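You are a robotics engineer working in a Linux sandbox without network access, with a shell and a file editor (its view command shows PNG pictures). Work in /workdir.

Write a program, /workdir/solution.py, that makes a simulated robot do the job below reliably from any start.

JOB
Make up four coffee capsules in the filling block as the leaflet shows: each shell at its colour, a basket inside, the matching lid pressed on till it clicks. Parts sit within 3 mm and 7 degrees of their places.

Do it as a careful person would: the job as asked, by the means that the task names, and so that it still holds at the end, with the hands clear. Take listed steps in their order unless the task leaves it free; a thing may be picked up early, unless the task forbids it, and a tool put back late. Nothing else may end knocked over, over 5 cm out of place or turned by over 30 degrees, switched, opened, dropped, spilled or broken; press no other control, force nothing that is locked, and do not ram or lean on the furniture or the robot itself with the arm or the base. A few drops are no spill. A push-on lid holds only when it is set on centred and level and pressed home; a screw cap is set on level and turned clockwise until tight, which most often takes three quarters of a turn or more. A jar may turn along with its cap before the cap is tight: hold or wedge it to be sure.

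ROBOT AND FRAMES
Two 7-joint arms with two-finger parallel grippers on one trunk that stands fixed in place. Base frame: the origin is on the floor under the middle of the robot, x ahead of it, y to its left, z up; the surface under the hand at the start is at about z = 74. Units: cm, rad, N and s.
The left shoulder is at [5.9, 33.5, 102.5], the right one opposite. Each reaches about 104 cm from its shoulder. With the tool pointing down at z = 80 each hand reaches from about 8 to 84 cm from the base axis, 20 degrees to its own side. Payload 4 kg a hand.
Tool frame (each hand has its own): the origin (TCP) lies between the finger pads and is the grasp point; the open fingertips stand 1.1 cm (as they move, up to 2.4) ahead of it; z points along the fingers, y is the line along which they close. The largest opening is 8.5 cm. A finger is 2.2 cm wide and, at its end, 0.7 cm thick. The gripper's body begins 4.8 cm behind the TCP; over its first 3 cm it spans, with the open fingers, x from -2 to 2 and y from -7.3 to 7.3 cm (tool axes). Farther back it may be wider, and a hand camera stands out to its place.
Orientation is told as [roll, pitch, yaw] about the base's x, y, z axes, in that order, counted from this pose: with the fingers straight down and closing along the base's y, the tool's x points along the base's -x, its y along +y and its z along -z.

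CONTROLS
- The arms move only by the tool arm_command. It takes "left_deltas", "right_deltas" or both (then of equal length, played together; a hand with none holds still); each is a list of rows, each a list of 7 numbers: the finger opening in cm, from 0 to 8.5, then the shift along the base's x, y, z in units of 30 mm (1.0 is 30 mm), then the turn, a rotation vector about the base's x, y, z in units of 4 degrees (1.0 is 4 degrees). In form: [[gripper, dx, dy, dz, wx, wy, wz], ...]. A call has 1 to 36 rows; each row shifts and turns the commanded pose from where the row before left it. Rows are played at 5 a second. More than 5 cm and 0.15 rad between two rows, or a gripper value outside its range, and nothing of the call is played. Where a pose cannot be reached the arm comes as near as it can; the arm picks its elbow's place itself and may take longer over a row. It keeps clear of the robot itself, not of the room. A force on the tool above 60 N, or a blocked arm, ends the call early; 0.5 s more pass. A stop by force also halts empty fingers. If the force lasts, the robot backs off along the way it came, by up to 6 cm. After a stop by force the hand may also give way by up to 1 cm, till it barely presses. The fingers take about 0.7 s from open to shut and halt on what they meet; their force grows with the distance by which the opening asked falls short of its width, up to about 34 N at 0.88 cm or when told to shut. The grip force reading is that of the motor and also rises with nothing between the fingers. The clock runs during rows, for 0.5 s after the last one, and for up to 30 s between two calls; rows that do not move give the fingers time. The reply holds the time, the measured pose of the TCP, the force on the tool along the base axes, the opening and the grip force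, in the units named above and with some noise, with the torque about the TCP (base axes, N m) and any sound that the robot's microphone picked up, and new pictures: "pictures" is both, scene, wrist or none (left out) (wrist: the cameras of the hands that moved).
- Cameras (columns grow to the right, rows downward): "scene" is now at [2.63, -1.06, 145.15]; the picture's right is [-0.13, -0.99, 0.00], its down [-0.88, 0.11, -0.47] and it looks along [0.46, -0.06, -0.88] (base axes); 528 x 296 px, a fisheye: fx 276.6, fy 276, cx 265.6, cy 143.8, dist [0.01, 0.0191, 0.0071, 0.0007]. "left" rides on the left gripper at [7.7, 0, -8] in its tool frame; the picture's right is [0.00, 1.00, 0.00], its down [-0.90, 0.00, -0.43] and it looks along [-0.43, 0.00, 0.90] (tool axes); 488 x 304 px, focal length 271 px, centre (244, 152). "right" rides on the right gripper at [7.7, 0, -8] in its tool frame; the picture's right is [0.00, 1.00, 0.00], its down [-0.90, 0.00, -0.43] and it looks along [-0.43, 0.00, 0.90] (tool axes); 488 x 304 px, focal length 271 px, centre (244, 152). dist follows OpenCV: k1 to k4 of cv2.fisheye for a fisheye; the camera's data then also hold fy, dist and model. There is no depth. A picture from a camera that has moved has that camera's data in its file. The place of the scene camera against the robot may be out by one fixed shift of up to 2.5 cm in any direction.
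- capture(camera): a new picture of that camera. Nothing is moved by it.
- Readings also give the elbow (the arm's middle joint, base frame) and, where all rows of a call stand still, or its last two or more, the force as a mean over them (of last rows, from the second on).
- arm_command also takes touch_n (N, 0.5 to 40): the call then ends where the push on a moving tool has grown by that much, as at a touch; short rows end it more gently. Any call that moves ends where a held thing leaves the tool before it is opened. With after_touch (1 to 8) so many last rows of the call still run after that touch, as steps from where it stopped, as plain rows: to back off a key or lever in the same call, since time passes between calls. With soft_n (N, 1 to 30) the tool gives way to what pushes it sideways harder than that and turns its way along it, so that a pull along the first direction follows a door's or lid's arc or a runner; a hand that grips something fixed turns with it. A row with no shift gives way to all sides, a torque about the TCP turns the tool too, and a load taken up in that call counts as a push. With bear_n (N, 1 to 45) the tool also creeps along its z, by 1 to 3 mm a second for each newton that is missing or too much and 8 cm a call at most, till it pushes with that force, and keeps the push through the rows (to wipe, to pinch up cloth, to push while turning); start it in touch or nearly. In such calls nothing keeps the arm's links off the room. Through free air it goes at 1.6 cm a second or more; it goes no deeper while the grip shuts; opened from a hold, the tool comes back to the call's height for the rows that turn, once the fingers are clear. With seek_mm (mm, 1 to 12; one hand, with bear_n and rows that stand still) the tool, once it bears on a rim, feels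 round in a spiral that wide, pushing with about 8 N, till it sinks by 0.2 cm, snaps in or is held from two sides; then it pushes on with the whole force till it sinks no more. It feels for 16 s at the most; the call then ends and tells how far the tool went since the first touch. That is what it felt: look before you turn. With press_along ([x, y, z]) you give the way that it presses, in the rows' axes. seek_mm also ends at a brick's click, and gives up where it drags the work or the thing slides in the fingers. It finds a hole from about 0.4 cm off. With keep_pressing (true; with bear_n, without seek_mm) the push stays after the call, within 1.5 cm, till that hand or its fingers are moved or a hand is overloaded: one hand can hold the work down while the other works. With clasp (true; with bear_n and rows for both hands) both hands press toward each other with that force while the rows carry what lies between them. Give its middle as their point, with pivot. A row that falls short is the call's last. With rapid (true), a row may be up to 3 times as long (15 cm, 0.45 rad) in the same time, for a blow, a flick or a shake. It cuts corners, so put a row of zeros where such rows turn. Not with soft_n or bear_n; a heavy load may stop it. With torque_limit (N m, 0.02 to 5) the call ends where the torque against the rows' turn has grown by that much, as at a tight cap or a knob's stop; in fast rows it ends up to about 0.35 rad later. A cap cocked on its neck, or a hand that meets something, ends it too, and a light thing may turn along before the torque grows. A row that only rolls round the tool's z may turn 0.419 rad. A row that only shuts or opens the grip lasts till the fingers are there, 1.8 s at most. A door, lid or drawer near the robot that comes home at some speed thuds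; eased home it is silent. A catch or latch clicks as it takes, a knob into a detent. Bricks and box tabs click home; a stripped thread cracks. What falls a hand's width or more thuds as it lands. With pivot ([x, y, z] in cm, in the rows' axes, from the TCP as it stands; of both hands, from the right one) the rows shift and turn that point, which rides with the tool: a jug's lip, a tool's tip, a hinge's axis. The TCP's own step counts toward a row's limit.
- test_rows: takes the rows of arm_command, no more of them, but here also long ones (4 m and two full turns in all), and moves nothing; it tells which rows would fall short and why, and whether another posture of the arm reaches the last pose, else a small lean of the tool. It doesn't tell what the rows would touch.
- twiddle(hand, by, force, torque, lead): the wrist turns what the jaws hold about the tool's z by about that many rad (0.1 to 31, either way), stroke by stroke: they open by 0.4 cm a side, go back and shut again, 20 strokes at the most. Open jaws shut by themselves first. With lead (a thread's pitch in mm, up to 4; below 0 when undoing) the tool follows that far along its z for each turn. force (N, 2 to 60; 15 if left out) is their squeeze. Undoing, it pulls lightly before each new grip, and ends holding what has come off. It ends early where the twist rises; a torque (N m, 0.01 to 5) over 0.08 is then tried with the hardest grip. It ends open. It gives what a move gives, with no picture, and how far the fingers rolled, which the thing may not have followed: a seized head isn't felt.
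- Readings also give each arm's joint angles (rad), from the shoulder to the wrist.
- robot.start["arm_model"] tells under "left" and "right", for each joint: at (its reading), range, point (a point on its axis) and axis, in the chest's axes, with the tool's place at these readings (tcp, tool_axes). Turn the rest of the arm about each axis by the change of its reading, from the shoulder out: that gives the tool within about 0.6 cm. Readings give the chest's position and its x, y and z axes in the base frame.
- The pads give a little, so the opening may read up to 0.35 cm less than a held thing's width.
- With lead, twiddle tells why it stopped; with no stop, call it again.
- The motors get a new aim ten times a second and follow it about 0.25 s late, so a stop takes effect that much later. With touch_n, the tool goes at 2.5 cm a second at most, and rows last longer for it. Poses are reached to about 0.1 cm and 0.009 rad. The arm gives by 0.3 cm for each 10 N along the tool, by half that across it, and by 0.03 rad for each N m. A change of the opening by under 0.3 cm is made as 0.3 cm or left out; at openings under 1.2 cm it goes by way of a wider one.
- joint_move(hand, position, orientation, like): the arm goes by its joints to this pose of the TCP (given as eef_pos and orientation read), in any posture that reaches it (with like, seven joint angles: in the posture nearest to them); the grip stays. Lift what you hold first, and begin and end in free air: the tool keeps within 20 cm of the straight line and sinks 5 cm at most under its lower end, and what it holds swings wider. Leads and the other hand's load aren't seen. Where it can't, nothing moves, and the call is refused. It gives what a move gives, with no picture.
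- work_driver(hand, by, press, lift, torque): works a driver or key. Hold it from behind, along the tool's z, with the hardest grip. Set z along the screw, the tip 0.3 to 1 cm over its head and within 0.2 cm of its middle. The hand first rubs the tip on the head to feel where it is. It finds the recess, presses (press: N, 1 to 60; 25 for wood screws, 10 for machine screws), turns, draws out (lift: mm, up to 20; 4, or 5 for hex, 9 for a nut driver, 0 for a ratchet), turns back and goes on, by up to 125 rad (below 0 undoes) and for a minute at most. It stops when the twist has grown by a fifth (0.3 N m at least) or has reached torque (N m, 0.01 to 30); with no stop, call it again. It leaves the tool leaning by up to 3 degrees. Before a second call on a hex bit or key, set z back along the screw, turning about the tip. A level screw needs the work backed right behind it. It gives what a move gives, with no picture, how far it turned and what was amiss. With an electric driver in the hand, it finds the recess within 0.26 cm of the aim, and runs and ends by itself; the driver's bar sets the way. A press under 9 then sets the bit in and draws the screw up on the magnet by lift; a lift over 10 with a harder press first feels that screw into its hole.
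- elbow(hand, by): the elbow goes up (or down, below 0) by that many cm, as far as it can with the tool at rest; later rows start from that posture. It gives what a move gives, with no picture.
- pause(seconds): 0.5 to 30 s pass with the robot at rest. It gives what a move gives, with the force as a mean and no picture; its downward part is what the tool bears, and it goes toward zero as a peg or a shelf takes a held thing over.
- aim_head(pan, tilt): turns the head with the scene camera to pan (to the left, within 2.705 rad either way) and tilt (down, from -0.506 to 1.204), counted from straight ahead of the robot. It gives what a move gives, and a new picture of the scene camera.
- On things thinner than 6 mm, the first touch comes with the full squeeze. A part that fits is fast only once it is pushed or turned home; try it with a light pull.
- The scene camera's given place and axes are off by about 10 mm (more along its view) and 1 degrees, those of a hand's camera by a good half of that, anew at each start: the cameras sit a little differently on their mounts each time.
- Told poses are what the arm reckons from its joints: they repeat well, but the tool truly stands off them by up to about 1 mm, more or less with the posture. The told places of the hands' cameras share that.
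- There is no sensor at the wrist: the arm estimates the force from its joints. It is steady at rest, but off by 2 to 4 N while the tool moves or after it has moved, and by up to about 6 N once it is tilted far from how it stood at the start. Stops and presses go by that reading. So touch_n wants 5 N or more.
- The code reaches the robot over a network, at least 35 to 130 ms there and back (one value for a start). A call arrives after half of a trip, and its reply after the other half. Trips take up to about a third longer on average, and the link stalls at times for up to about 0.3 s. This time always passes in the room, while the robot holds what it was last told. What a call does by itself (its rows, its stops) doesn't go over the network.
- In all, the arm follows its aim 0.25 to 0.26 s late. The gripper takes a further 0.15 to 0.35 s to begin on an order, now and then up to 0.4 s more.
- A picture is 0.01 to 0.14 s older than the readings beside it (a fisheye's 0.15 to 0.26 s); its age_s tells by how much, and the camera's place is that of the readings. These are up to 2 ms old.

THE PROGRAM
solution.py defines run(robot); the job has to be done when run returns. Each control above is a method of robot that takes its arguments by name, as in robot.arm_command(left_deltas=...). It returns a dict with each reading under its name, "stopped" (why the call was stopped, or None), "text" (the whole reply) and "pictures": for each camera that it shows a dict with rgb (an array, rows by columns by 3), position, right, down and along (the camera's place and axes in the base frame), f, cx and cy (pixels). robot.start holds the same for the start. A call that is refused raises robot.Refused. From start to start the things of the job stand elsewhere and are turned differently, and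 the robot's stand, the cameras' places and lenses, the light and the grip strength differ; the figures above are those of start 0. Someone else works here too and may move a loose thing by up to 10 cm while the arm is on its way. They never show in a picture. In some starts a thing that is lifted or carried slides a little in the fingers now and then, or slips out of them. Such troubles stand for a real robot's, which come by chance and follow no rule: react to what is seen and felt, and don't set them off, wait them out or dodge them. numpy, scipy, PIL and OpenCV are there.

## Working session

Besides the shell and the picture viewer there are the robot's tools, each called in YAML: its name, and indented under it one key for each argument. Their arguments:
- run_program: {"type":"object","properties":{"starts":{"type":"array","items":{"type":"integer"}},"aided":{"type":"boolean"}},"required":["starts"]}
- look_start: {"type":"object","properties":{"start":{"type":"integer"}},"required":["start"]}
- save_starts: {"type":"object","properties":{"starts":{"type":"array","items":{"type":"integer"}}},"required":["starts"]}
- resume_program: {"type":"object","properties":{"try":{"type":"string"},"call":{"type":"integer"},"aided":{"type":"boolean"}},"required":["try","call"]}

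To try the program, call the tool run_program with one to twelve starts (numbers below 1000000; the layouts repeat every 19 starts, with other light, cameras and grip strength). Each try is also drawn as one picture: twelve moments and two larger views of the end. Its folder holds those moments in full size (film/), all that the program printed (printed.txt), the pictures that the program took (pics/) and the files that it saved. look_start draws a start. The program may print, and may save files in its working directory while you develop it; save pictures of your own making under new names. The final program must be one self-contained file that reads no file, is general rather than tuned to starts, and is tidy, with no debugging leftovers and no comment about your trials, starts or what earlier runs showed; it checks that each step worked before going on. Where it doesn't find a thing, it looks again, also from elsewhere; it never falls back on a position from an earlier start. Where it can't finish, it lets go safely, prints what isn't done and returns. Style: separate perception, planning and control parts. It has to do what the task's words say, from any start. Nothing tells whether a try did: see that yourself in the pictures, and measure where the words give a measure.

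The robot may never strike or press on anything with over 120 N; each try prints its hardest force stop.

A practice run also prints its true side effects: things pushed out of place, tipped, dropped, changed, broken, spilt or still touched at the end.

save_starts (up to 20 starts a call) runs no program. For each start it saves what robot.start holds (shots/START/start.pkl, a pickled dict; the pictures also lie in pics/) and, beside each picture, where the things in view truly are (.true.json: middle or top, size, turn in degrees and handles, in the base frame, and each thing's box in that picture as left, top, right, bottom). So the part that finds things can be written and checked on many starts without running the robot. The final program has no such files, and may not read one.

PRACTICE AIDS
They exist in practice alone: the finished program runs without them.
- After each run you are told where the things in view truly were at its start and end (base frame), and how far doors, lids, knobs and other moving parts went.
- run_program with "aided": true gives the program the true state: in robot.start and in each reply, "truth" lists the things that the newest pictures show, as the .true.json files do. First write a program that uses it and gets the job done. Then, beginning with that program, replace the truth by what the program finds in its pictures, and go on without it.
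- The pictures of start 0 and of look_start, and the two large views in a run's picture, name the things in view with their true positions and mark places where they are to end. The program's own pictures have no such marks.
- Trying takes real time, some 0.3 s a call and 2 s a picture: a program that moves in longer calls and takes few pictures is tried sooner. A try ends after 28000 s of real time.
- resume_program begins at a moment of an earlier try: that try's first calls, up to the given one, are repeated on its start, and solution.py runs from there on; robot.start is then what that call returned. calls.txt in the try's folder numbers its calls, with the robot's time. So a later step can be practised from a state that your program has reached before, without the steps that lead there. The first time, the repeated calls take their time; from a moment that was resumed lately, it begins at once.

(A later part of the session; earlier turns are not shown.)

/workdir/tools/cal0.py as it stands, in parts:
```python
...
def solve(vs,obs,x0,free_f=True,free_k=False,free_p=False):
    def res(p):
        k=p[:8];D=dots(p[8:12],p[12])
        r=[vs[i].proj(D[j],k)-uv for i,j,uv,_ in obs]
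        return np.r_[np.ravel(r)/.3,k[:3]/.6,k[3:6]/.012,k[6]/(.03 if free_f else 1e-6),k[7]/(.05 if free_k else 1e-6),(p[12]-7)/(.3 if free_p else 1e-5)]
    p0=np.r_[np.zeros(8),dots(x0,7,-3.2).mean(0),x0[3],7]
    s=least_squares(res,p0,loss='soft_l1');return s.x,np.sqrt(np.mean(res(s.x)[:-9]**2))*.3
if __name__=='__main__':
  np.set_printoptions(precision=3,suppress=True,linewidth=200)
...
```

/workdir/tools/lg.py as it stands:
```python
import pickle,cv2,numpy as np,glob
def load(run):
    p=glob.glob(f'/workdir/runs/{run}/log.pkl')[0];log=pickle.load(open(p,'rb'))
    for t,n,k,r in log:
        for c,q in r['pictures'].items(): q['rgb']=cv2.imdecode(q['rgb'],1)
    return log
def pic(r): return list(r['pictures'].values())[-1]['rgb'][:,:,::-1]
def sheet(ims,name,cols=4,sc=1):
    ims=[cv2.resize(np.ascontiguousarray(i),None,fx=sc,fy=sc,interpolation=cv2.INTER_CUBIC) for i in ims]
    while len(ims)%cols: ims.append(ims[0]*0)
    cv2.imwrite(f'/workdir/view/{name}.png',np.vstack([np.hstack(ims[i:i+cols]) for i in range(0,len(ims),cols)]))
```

View /workdir/view/a.png

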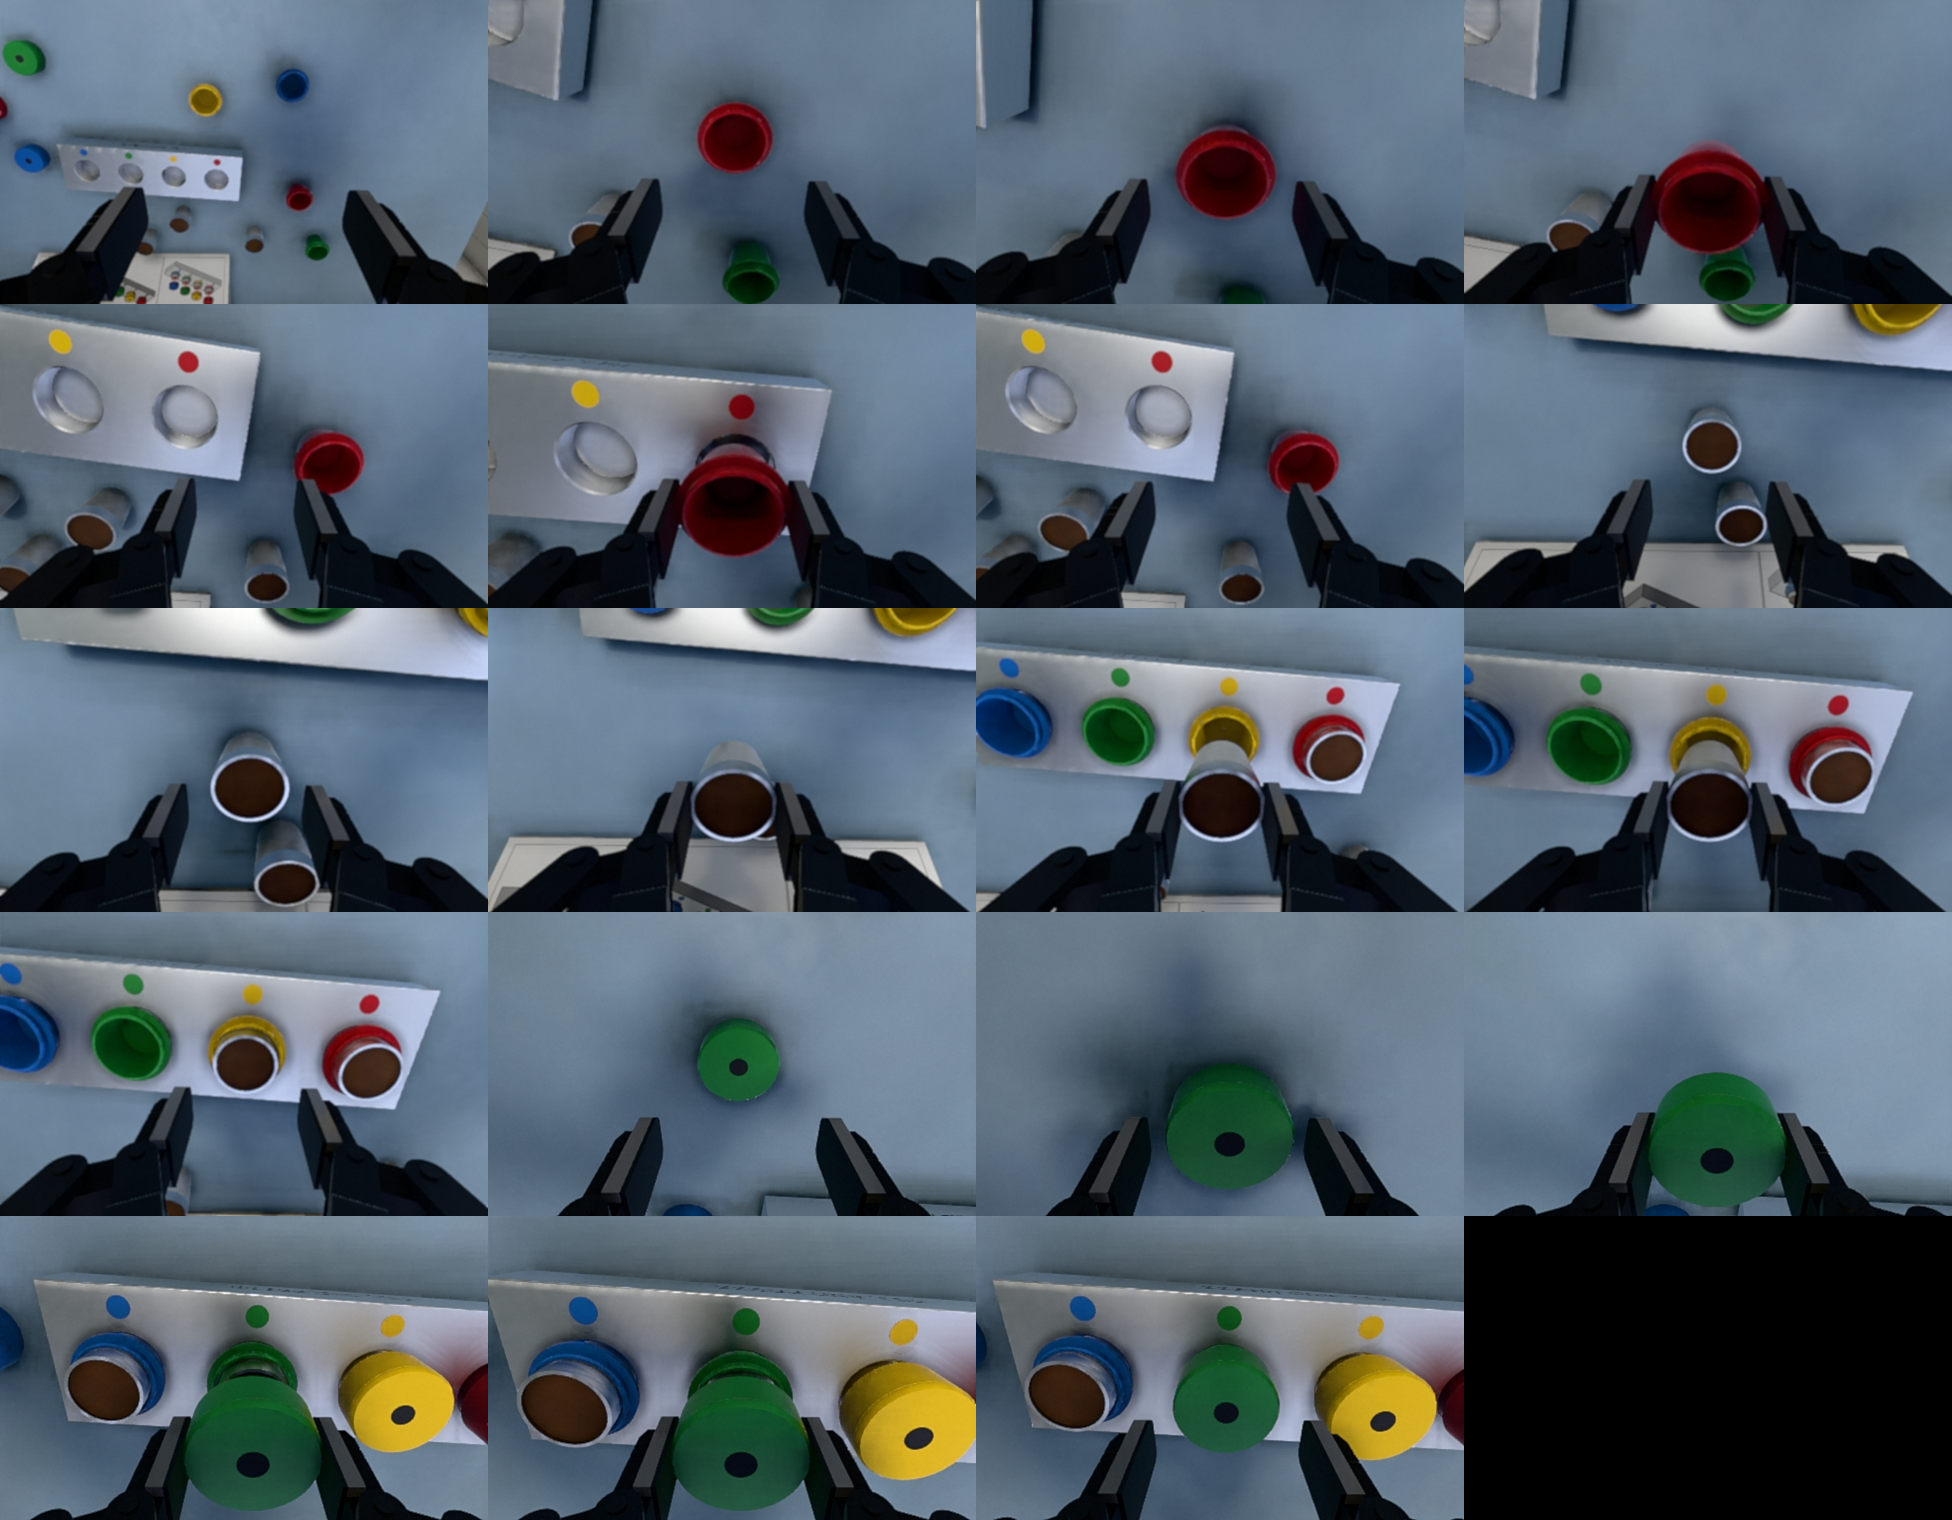

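```bash
cd /workdir; cat > tools/hs.py <<'EOF'
import sys,pickle,glob;sys.path.insert(0,'tools')
from lg import *
from collections import defaultdict
np.set_printoptions(precision=2,suppress=True,linewidth=200)
S=defaultdict(list)
def pr(p,P):
    A=np.array([p['right'],p['down'],p['along']]).T;q=(np.array(P)-p['position'])@A;return q[:2]/q[2]*p['f']+[p['cx'],p['cy']],p['f']/q[2]
import os
for run in sorted(os.listdir('runs')):
    if run[:3] not in('006','008','009','010','005'):continue
    try:L=load(run)
    except Exception as e: continue
    for t,n,k,r in L:
        if not(t.endswith('look') or t.endswith('near')) or not r['pictures']:continue
        p=list(r['pictures'].values())[-1];hsv=cv2.cvtColor(cv2.GaussianBlur(p['rgb'],(0,0),.8).astype(np.float32)/255,cv2.COLOR_RGB2HSV)
        col,kind=t.split()[:2]
        c=[o for o in r['truth'] if kind in o['name'] and (kind=='basket' or col in o['name'])]
        side=list(r['pictures'])[-1]
        c=[o for o in c if np.hypot(*(np.array(o['centre'])-r[side+'_eef_pos'])[:2])<1.5]
        if not c:continue
        o=c[0];uv,s=pr(p,[*o['centre'][:2],o['foot_top_z'][1]])
        yy,xx=np.mgrid[:304,:488];d=np.hypot(xx-uv[0],yy-uv[1])/s
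        m=(d<.8) if kind=='basket' else (d<1.7)&(d>1.)
        if m.sum()<20:continue
        h=hsv[m];h[:,0]=(h[:,0]+40)%360-40
        S[kind if kind=='basket' else col+' '+kind].append(np.median(h,0))
        m=(d>3.5)&(d<5)&(yy<170);h=hsv[m]
        if len(h):S['table'].append(np.median(h,0));S['table95'].append(np.percentile(h,95,axis=0))
for k in sorted(S): a=np.array(S[k]);print(k,len(a),'min',a.min(0),'p5',np.percentile(a,5,axis=0),'p95',np.percentile(a,95,axis=0),'max',a.max(0))
EOF
python tools/hs.py
python - <<'EOF'
import json,glob
for s in range(19):
    T={}
    for f in glob.glob(f'/workdir/shots/{s}/**/*.true.json',recursive=True):
        d=json.load(open(f))
        for t in (d if isinstance(d,list) else d.get('things',d)):
            if 'block' in t['name'] or 'leaf' in t['name'] or 'instr' in t['name']:T[t['name']]=t
    print(s,[(k[:7],v.get('centre'),v.get('yaw'),v.get('foot_top_z')) for k,v in T.items()])
EOF
```

```text
basket 111 min [18.46  0.12  0.09] p5 [22.5   0.61  0.11] p95 [29.68  0.92  0.42] max [210.     0.96   0.48]
blue lid 30 min [210.44   0.57   0.26] p5 [210.65   0.64   0.34] p95 [215.63   0.92   0.63] max [216.32   0.92   0.67]
blue shell 30 min [212.05   0.59   0.17] p5 [212.25   0.89   0.18] p95 [217.96   1.     0.37] max [220.85   1.     0.47]
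green lid 30 min [104.59   0.4    0.23] p5 [108.8    0.44   0.24] p95 [140.43   0.82   0.71] max [145.09   0.83   0.76]
green shell 30 min [121.88   0.42   0.11] p5 [122.35   0.77   0.14] p95 [138.99   1.     0.29] max [194.33   1.     0.33]
red lid 29 min [-10.59   0.62   0.32] p5 [-7.71  0.69  0.44] p95 [1.16 0.89 0.71] max [4.38 0.89 0.79]
red shell 32 min [-2.35  0.44  0.17] p5 [-2.18  0.76  0.21] p95 [0.   1.   0.38] max [210.73   1.     0.38]
table 356 min [132.     0.05   0.27] p5 [195.     0.1    0.37] p95 [208.33   0.34   0.69] max [213.16   0.46   0.87]
table95 356 min [195.     0.16   0.34] p5 [200.73   0.22   0.47] p95 [212.8    0.55   0.84] max [352.82   0.97   0.97]
yellow lid 32 min [44.89  0.79  0.4 ] p5 [45.76  0.81  0.47] p95 [50.26  0.95  0.83] max [50.4   0.96  0.87]
yellow shell 32 min [38.14  0.55  0.22] p5 [39.23  0.92  0.26] p95 [48.13  1.    0.46] max [48.33  1.    0.5 ]
0 [('filling', [53.6, 1.9, 75.7], -91.0, [74.0, 77.4])]
1 [('filling', [59.3, 9.9, 75.7], -94.0, [74.0, 77.4])]
2 [('filling', [51.0, 15.7, 75.7], -87.0, [74.0, 77.4]), ('leaflet', [88.3, 12.9, 87.3], -91.0, [74.0, 100.5])]
3 [('filling', [56.8, 8.6, 75.7], -92.0, [74.0, 77.4])]
4 [('filling', [56.5, -0.8, 75.7], -88.0, [74.0, 77.4])]
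5 [('filling', [50.7, 5.9, 75.7], -95.0, [74.0, 77.4])]
6 [('filling', [57.3, 13.0, 75.7], 94.0, [74.0, 77.4]), ('leaflet', [89.5, 15.2, 87.3], -96.0, [74.0, 100.5])]
7 [('filling', [54.8, -0.6, 75.7], -90.0, [74.0, 77.4]), ('leaflet', [90.7, 11.1, 87.3], -100.0, [74.0, 100.5])]
8 [('filling', [52.9, -0.6, 75.7], -89.0, [74.0, 77.4])]
9 [('filling', [54.2, -5.3, 75.7], -87.0, [74.0, 77.4])]
10 [('filling', [51.0, 4.5, 75.7], -90.0, [74.0, 77.4]), ('leaflet', [89.0, -0.2, 87.3], -85.0, [74.0, 100.5])]
11 [('filling', [49.5, 7.8, 75.7], -93.0, [74.0, 77.4]), ('leaflet', [84.6, 10.9, 87.3], -94.0, [74.0, 100.5])]
12 [('filling', [53.4, 0.3, 75.7], -95.0, [74.0, 77.4])]
13 [('filling', [52.5, 9.5, 75.7], -92.0, [74.0, 77.4])]
14 [('filling', [52.2, 5.0, 75.7], -90.0, [74.0, 77.4]), ('leaflet', [86.2, 5.8, 87.3], -94.0, [74.0, 100.5])]
15 [('filling', [58.2, -3.7, 75.7], -75.0, [74.0, 77.4])]
16 [('filling', [49.8, 17.6, 75.7], -94.0, [74.0, 77.4])]
17 [('filling', [49.5, 6.5, 75.7], -86.0, [74.0, 77.4]), ('leaflet', [88.6, 8.0, 87.3], -86.0, [74.0, 100.5])]
18 [('filling', [54.9, 10.4, 75.7], -84.0, [74.0, 77.4])]
```

```bash
mkdir -p /workdir/src/parts; cd /workdir/src/parts; cat > 0_model.py <<'EOF'
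"""Make up four coffee capsules in the filling block: shells, then baskets, then lids.

Lengths are in cm, angles in rad, forces in N and places in the robot's base frame.
The file has five parts: the things, perception, planning, control and the job itself.
"""
import itertools
from dataclasses import dataclass, replace

import cv2
import numpy as np
from scipy.optimize import least_squares
from scipy.spatial.transform import Rotation

# ======================================================================================
# The things
# ======================================================================================

UP = np.array([0.0, 0.0, 1.0])
TABLE_Z = 74.0
COLOURS = ("red", "yellow", "green", "blue")


@dataclass(frozen=True)
class Kind:
    """One of the three round parts of a capsule."""

    name: str
    outline: tuple      # (radius, height) corners, from the foot up
    mark: float         # radius of the dark disc that shows in its top
    seat: float         # height of its foot over the table once it is in place
    mouth: float        # height over the table at which it meets what takes it
    grasp_depth: float  # how far below its top the fingertips reach
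    squeeze: float      # opening to ask for in order to hold it

    @property
    def radius(self):
        return max(radius for radius, _ in self.outline)

    @property
    def height(self):
        return self.outline[-1][1]


SHELL = Kind("shell", ((1.7, 0.0), (2.1, 2.8), (2.55, 2.8), (2.55, 3.05), (2.22, 3.05), (2.22, 3.6)),
             mark=2.0, seat=1.6, mouth=3.4, grasp_depth=1.6, squeeze=4.6)
BASKET = Kind("basket", ((1.5, 0.0), (1.93, 3.45), (1.93, 4.3)),
              mark=1.72, seat=1.9, mouth=5.2, grasp_depth=0.9, squeeze=3.4)
LID = Kind("lid", ((2.55, 0.0), (2.55, 1.85), (2.45, 1.95)),
           mark=0.57, seat=4.65, mouth=6.2, grasp_depth=1.5, squeeze=0.0)


@dataclass(frozen=True, eq=False)
class Part:
    """A part and where the middle of its foot is; a basket has the colour of its coffee."""

    kind: Kind
    colour: str
    foot: np.ndarray
    score: float = 0.0

    @property
    def top(self):
        return self.foot + self.kind.height * UP

    def at(self, foot):
        return replace(self, foot=np.asarray(foot, float))


@dataclass(frozen=True, eq=False)
class Block:
    """The filling block: a row of four coloured dots, each beside a pocket."""

    middle: np.ndarray  # of the row of dots, on the top face
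    heading: float      # of that row, such that the pockets lie to its left
    colours: tuple      # of the dots, along the heading

    HEIGHT, LENGTH, WIDTH = 3.4, 31.0, 9.0
    PITCH, DOT_RADIUS, POCKET_RADIUS = 7.5, 0.62, 2.15
    DOT_TO_POCKET, DOT_TO_CENTRE = 3.55, 3.25

    @property
    def along(self):
        return np.array([np.cos(self.heading), np.sin(self.heading), 0.0])

    @property
    def across(self):
        return np.cross(UP, self.along)

    @property
    def centre(self):
        return self.middle + self.DOT_TO_CENTRE * self.across

    @property
    def table_z(self):
        return self.middle[2] - self.HEIGHT

    def dot(self, colour):
        return self.middle + (self.colours.index(colour) - 1.5) * self.PITCH * self.along

    def pocket(self, colour):
        return self.dot(colour) + self.DOT_TO_POCKET * self.across

    def seat(self, kind, colour):
        """Where the foot of a part of this kind belongs in the pocket of this colour."""
        return self.pocket(colour) + (kind.seat - self.HEIGHT) * UP

    def outside(self, points):
        """How far points lie outside the block as seen from above; below 0 is inside."""
        offset = points - self.centre
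        return np.maximum(abs(offset @ self.along) - self.LENGTH / 2, abs(offset @ self.across) - self.WIDTH / 2)


def span(a, b):
    """The level distance between two places."""
    return np.hypot(a[..., 0] - b[..., 0], a[..., 1] - b[..., 1])


def circle(centre, radius, count=48):
    angles = np.arange(count) * 2 * np.pi / count
    return centre + radius * np.c_[np.cos(angles), np.sin(angles), np.zeros(count)]


def fingertip(opening):
    """How far the fingertips stand ahead of the TCP."""
    return np.interp(opening, [0.0, 3.85, 5.0, 6.5, 8.5], [2.35, 2.21, 2.04, 1.72, 1.05])


def tool_axes(orientation):
    return Rotation.from_euler("xyz", orientation).as_matrix() @ np.diag([-1.0, 1.0, -1.0])


EOF
cat > 1_perception.py <<'EOF'
# ======================================================================================
# Perception
# ======================================================================================

HUES = {"red": (-30, 12), "brown": (12, 36), "yellow": (34, 72), "green": (80, 180), "blue": (198, 245)}
SATURATIONS = (0.18, 0.32, 0.46, 0.6, 0.75)
GOOD_FIT = 0.6


class Camera:
    """A pinhole camera as the robot tells it, corrected by how it sits on its mount."""

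    def __init__(self, picture, mount):
        left, _, right = np.linalg.svd(np.column_stack([picture[key] for key in ("right", "down", "along")]))
        told = left @ right
        self.position = np.asarray(picture["position"]) + told @ mount[:3]
        self.axes = told @ Rotation.from_rotvec(mount[3:]).as_matrix()
        self.focal = picture["f"]
        self.centre = np.array([picture["cx"], picture["cy"]])

    def project(self, points):
        local = (points - self.position) @ self.axes
        return self.centre + self.focal * local[..., :2] / np.maximum(local[..., 2:], 0.5)

    def on_level(self, pixel, z):
        ray = self.axes @ np.append((pixel - self.centre) / self.focal, 1.0)
        return self.position + ray * (z - self.position[2]) / min(ray[2], -0.05)

    def scale(self, point):
        """Pixels for each cm at that place."""
        return self.focal / max((point - self.position) @ self.axes[:, 2], 0.5)


class View(Camera):
    """One picture of a hand's camera, with a mask of where it has a clear sight."""

    def __init__(self, reply, side, mount):
        self.picture = reply["pictures"][side]
        super().__init__(self.picture, mount)
        rgb = cv2.GaussianBlur(self.picture["rgb"].astype(np.float32) / 255, (0, 0), 0.7)
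        self.lab = cv2.cvtColor(rgb, cv2.COLOR_RGB2Lab)
        self.hsv = cv2.cvtColor(rgb, cv2.COLOR_RGB2HSV)
        self.clear = np.zeros(rgb.shape[:2], np.uint8)
        self.clear[3:-3, 3:-3] = 1
        self._hide_fingers(reply, side)

    def _hide_fingers(self, reply, side):
        tcp, axes = np.array(reply[f"{side}_eef_pos"]), tool_axes(reply[f"{side}_orientation"])
        gap = reply[f"{side}_finger_gap"]
        inner, tip = gap / 2 - 0.1, fingertip(gap) + 0.1
        pad = [(inner, tip), (inner + 0.9, tip), (inner + 1.7, tip - 4.0), (inner, tip - 4.0)]
        link = [(inner, tip - 3.4), (inner + 2.6, tip - 3.4), (7.5, -6.0), (1.0, -6.0)]
        for sign, (corners, half) in itertools.product((-1, 1), ((pad, 1.2), (link, 1.9))):
            self.hide(tcp + np.array([(x, sign * y, z) for y, z in corners for x in (-half, half)]) @ axes.T)

    def hide(self, points):
        """Mask what lies behind the hull of these points."""
        hull = cv2.convexHull(np.round(self.project(points)).astype(np.int32))
        cv2.fillConvexPoly(self.clear, hull, 0)

    def hide_part(self, part):
        self.hide(np.vstack([circle(part.foot + z * UP, radius + 0.15) for radius, z in part.kind.outline]))

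    def sample(self, image, points):
        pixels = self.project(points).astype(np.float32)[None]
        return cv2.remap(image, pixels[..., 0], pixels[..., 1], cv2.INTER_NEAREST)[0]

    def sees(self, points):
        return self.sample(self.clear, points) > 0

    def blobs(self, colour):
        """Middle and area of each patch of this colour, cut out at several saturations."""
        low, high = HUES[colour]
        hued = ((self.hsv[..., 0] - low) % 360 < high - low) & (self.hsv[..., 2] > 0.05) & (self.clear > 0)
        for saturation in SATURATIONS:
            mask = (hued & (self.hsv[..., 1] > saturation)).astype(np.uint8)
            mask = cv2.morphologyEx(mask, cv2.MORPH_OPEN, np.ones((3, 3), np.uint8))
            for contour in cv2.findContours(mask, cv2.RETR_EXTERNAL, cv2.CHAIN_APPROX_SIMPLE)[0]:
                moments = cv2.moments(cv2.convexHull(contour))
                if moments["m00"] > 8:
                    yield np.array([moments["m10"], moments["m01"]]) / moments["m00"], moments["m00"]

    def edges(self, pixels, normals, reach):
        """How far along each normal the clearest edge within reach lies, and its strength."""
        steps = np.arange(-np.ceil(reach) - 1.5, np.ceil(reach) + 1.6, 0.5)
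        grid = (pixels[:, None] + steps[:, None] * normals[:, None]).astype(np.float32)
        strip = cv2.remap(self.lab, grid[..., 0], grid[..., 1], cv2.INTER_LINEAR, borderMode=cv2.BORDER_REPLICATE)
        slope = np.linalg.norm((strip[:, 4:] - strip[:, :-4]) * [0.6, 1.0, 1.0], axis=2)
        steps = steps[2:-2]
        peaks = (slope[:, 1:-1] >= slope[:, :-2]) & (slope[:, 1:-1] >= slope[:, 2:])
        worth = peaks * slope[:, 1:-1] / (1 + (steps[1:-1] / reach) ** 2)
        rows, best = np.arange(len(pixels)), worth.argmax(axis=1) + 1
        before, peak, after = (slope[rows, best + step] for step in (-1, 0, 1))
        between = np.clip(0.5 * (before - after) / np.minimum(before - 2 * peak + after, -1e-6), -1, 1)
        return steps[best] + 0.5 * between, peak * peaks[rows, best - 1]


def ring_points(rings):
    """Points round rings of (radius, height), and the level outward direction at each."""
    points = np.vstack([circle(height * UP, radius) for radius, height in rings])
    return points, np.tile(circle(0.0, 1.0), (len(rings), 1))


def on_silhouette(eye, kind, points, outward):
    """Which points of a part (eye and points counted from its foot) stand against the background."""
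    radii, heights = np.array(kind.outline).T
    levels = np.unique(np.r_[heights, np.linspace(0, kind.height, 16)])
    widths = np.maximum(*(np.interp(levels + nudge, heights, radii) for nudge in (-1e-3, 1e-3)))
    rays = points + 0.04 * outward - eye
    crossings = eye + rays[:, None] * ((levels - eye[2]) / rays[:, 2:])[..., None]
    return np.all(np.linalg.norm(crossings[..., :2], axis=2) > widths, axis=1)


def fit_edges(view, place, points, outward, slack, play):
    """Shift a rigid set of edge points from place till they lie on edges of the picture.

    They may be off by slack sideways, and their height is known to within play.
    Gives the new place and which points are in clear sight and which found their edge.
    """
    start, place = place, np.array(place, float)
    scale = view.scale(place)
    tolerance = max(0.7, 0.05 * scale)
    for reach in (slack, slack, slack / 2, slack / 4, 0.12, 0.12):
        seen = view.sees(place + points)
        if seen.sum() < 10:
            return place, seen, np.zeros_like(seen)
        pixels = view.project(place + points)
        tangents = view.project(place + points + 0.01 * np.cross(UP, outward)) - pixels
        normals = tangents[:, ::-1] * [1, -1] / np.linalg.norm(tangents, axis=1, keepdims=True)
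        misses, strength = view.edges(pixels, normals, max(reach * scale, 2.5))
        usable = seen & (strength > 2.0)
        slopes = np.column_stack([((view.project(place + points + 0.01 * axis) - pixels) * normals).sum(axis=1)
                                  for axis in np.eye(3)]) / 0.01
        stiffness = np.diag([1.0, 1.0, (4 * tolerance / play) ** 2])
        shift = np.zeros(3)
        for width in np.geomspace(max(reach * scale, tolerance), 0.6 * tolerance, 6):
            weighted = slopes.T * usable / (1 + ((misses - slopes @ shift) / width) ** 2)
            shift = np.linalg.solve(weighted @ slopes + stiffness,
                                    weighted @ misses + stiffness[2, 2] * (start[2] - place[2]) * UP)
        place += shift
    return place, seen, usable & (abs(misses - slopes @ shift) < tolerance)


def measure_disc(view, centre, radius, slack):
    """The centre of a level disc near the given one, and how well it fits (0 to 1)."""
    points, outward = ring_points([(radius, 0.0)])
    centre, seen, matched = fit_edges(view, centre, points, outward, slack, play=0.001)
    return centre, matched.sum() / max(seen.sum(), 40)


def has_colour(view, points, colour):
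    """Whether most of those of the points that are in sight show this colour."""
    hue, saturation, _ = view.sample(view.hsv, points)[view.sees(points)].T
    low, high = HUES[colour]
    return len(hue) > 0 and np.mean(((hue - low) % 360 < high - low) & (saturation > SATURATIONS[0])) > 0.6


def has_dot(view, top):
    """Whether a lid's dark dot shows round this point."""
    dot = np.median(view.sample(view.lab, circle(top, 0.25)), axis=0)
    around = view.sample(view.lab, circle(top, 1.15))
    return np.percentile(np.linalg.norm(around, axis=1), 20) > 1.3 * np.linalg.norm(dot)


def measure_part(view, guess, slack=0.6, play=0.1):
    """The part near this guess, fitted to the picture, with a score from 0 to 1."""
    kind = guess.kind
    mark, mark_outward = ring_points([(kind.mark, kind.height)])
    points, outward = ring_points(kind.outline)
    edge = on_silhouette(view.position - guess.foot, kind, points, outward)
    points, outward = np.vstack([mark, points[edge]]), np.vstack([mark_outward, outward[edge]])
    foot, seen, matched = fit_edges(view, guess.foot, points, outward, slack, play)
    part = guess.at(foot)
    if not has_colour(view, circle(part.top, 1.3), part.colour):
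        return replace(part, score=0.0)
    if kind is not BASKET and has_dot(view, part.foot + kind.height * UP) != (kind is LID):
        return replace(part, score=0.0)
    return replace(part, score=matched.sum() / max(seen.sum(), 0.6 * len(points)))


def resting_places(view, pixel, kind, height, block):
    """Where the foot of a part could rest if its axis, at this height, shows at this pixel."""
    def foot_at(z):
        return view.on_level(pixel, z + height) - height * UP

    on_table, on_block, seated = (foot_at(block.table_z + z) for z in (0.0, block.HEIGHT, kind.seat))
    if block.outside(on_table) > 1.0:
        yield on_table
    if block.outside(on_block) < 0.5:
        yield on_block
    if any(span(seated, block.pocket(colour)) < 1.2 for colour in COLOURS):
        yield seated


def find_parts(view, block):
    """All upright parts that the picture shows."""
    guesses = []
    for colour in HUES:
        sought = [(BASKET, BASKET.mark, BASKET.height)] if colour == "brown" else \
            [(SHELL, SHELL.radius, 0.75 * SHELL.height), (LID, LID.radius, 0.5 * LID.height)]
        for (pixel, area), (kind, radius, height) in itertools.product(view.blobs(colour), sought):
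            for foot in resting_places(view, pixel, kind, height, block):
                size = area / (np.pi * (radius * view.scale(foot + height * UP)) ** 2)
                known = any(other.kind is kind and np.linalg.norm(other.foot - foot) < 0.3 for other in guesses)
                if 0.4 < size < 1.9 and not known:
                    guesses.append(Part(kind, colour, foot))
    parts = []
    for part in sorted((measure_part(view, guess) for guess in guesses), key=lambda part: -part.score):
        pixel, scale = view.project(part.top), view.scale(part.top)
        if part.score > GOOD_FIT and all(np.linalg.norm(view.project(other.top) - pixel) > 2 * scale for other in parts):
            parts.append(part)
    return parts


def find_dots(view, z):
    """Colour and centre of each disc at this height that looks like one of the block's dots."""
    dots = []
    for colour in COLOURS:
        for pixel, area in view.blobs(colour):
            guess = view.on_level(pixel, z)
            size = area / (np.pi * (Block.DOT_RADIUS * view.scale(guess)) ** 2)
            if 0.25 < size < 2.2 and all(span(guess, other) > 0.6 for _, other in dots):
                centre, score = measure_disc(view, guess, Block.DOT_RADIUS, 0.3)
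                if score > GOOD_FIT:
                    dots.append((colour, centre))
    return dots


def find_block(view):
    """The block, if the picture shows its four dots in a row with pockets beside them."""
    dots = find_dots(view, TABLE_Z + Block.HEIGHT)
    found = []
    for (_, first), (_, last) in itertools.permutations(dots, 2):
        if abs(span(first, last) / (3 * Block.PITCH) - 1) > 0.1:
            continue
        row = [[colour for colour, centre in dots if span(centre, place) < 0.7] for place in np.linspace(first, last, 4)]
        colours = tuple(near[0] for near in row if near)
        if set(colours) == set(COLOURS):
            block = Block((first + last) / 2, np.arctan2(last[1] - first[1], last[0] - first[0]), colours)
            fits = [measure_disc(view, block.pocket(colour), Block.POCKET_RADIUS, 0.6)[1] for colour in colours]
            found.append((np.mean(fits), block))
    score, block = max(found, key=lambda entry: entry[0], default=(0.0, None))
    return block if score > 0.3 else None


def sight_dots(view, block, within):
    """Colour and pixel of each of the block's dots that shows near where it is expected."""
    return [(colour, view.project(centre)) for colour, centre in find_dots(view, block.middle[2])
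            if span(centre, block.dot(colour)) < within]


def calibrate(sightings, block):
    """How a camera sits on its mount and where the block is, from dots seen from several poses.

    sightings holds (picture, [(colour, pixel), ...]). Gives mount, block and the misfit in pixels.
    """
    def misses(values):
        placed = replace(block, middle=values[6:9], heading=values[9])
        cameras = [(Camera(picture, values[:6]), dots) for picture, dots in sightings]
        return np.ravel([camera.project(placed.dot(colour)) - pixel for camera, dots in cameras for colour, pixel in dots])

    def residuals(values):
        beliefs = np.r_[values[:3] / 0.6, values[3:6] / 0.012, (values[8] - TABLE_Z - Block.HEIGHT) / 0.1]
        return np.r_[misses(values) / 0.3, beliefs]

    values = least_squares(residuals, np.r_[np.zeros(6), block.middle, block.heading], loss="soft_l1").x
    return values[:6], replace(block, middle=values[6:9], heading=values[9]), np.median(abs(misses(values)))


EOF
cd /workdir; cat > tools/mk.sh <<'EOF'
#!/bin/bash
cd /workdir; cat src/parts/[0-8]_*.py > src/main.py
if [ "$1" = dev ]; then cat src/main.py src/parts/9_dev.py > solution.py; fi
if [ "$1" = final ]; then cp src/main.py solution.py; fi
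EOF
chmod +x tools/mk.sh; tools/mk.sh
cat > tools/pv.py <<'EOF'
import sys,time,os;sys.path[:0]=['tools','src']
from lg import *
import main as M
from main import *
np.set_printoptions(precision=2,suppress=True,linewidth=200)
def tblock(L):
    b=[t for _,_,_,r in L for t in r.get('truth',[]) if 'block' in t['name']][0]
    a=np.radians(b['yaw']);w=np.array([-np.sin(a),np.cos(a),0])
    return Block(np.r_[b['centre'][:2],77.4]-3.25*w,a,COLOURS)
def mounts(L):
    B=tblock(L);out={}
    for side in('left','right'):
        S=[]
        for t,n,k,r in L[1:]:
            if side in r['pictures'] and not r['stopped'] and t.split()[-1] in('survey','check','look','carry'):
                v=View(r,side,np.zeros(6));d=sight_dots(v,B,2)
                if d:S.append((v.picture,d))
        m,b,e=calibrate(S,B);out[side]=(m,b);print(side,len(S),m[:3],m[3:]*100,b.middle-B.middle,round(e,2))
    return out
def draw(v,parts):
    im=v.picture['rgb'][:,:,::-1].copy();im=cv2.resize(im,None,fx=2,fy=2,interpolation=cv2.INTER_CUBIC)
    c=cv2.resize(v.clear,None,fx=2,fy=2,interpolation=cv2.INTER_NEAREST)
    cv2.drawContours(im,cv2.findContours(c,cv2.RETR_LIST,1)[0],-1,(255,0,255),1)
    for p in parts:
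        k=p.kind;pts,o=ring_points(k.outline);e=on_silhouette(v.position-p.foot,k,pts,o)
        for q in v.project(np.vstack([p.foot+pts[e],circle(p.top,k.mark)])):cv2.circle(im,tuple(int(x) for x in np.round(q*2+.5)),1,(255,255,255),-1)
        cv2.putText(im,f'{k.name[0]}{p.score:.2f}',tuple(int(x) for x in v.project(p.top)*2),0,.5,(255,255,0),1)
    return im
KN={'shell':SHELL,'lid':LID,'basket':BASKET}
def tparts(r):
    return [Part(KN[t['name'].split()[-1]],'brown' if 'basket' in t['name'] else t['name'].split()[0],np.r_[t['centre'][:2],t['foot_top_z'][0]]) for t in r.get('truth',[]) if t['name'].split()[-1] in KN and t['tilt']<4]
if __name__=='__main__':
    L=load(sys.argv[1]);C=mounts(L);ims=[]
    for t,n,k,r in L:
        if t in sys.argv[2:] and r['pictures']:
            side=list(r['pictures'])[-1];v=View(r,side,C[side][0]);t0=time.time();P=find_parts(v,C[side][1]);print(t,len(P),round(time.time()-t0,2))
            if t=='survey':b=find_block(v);print(b)
            ims.append(draw(v,P))
    sheet(ims,'a',2)
EOF
python tools/pv.py 006_start1 survey 'green shell near' 'yellow basket near' 'green lid near' 'green lid check'
```

```text
left 20 [-0.    1.23 -0.25] [-0.    0.23 -1.7 ] [-0.04  0.11 -0.03] 0.34
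right 6 [-0.77 -0.11  0.79] [1.22 0.21 0.78] [-0.19 -0.4   0.02] 0.33
survey 4 0.2
None
survey 3 0.19
Block(middle=array([55.9 ,  9.71, 77.4 ]), heading=np.float64(-1.6550793216664095), colours=('red', 'yellow', 'green', 'blue'))
green shell near 0 0.09
yellow basket near 2 0.09
green lid near 1 0.08
green lid check 3 0.23
```

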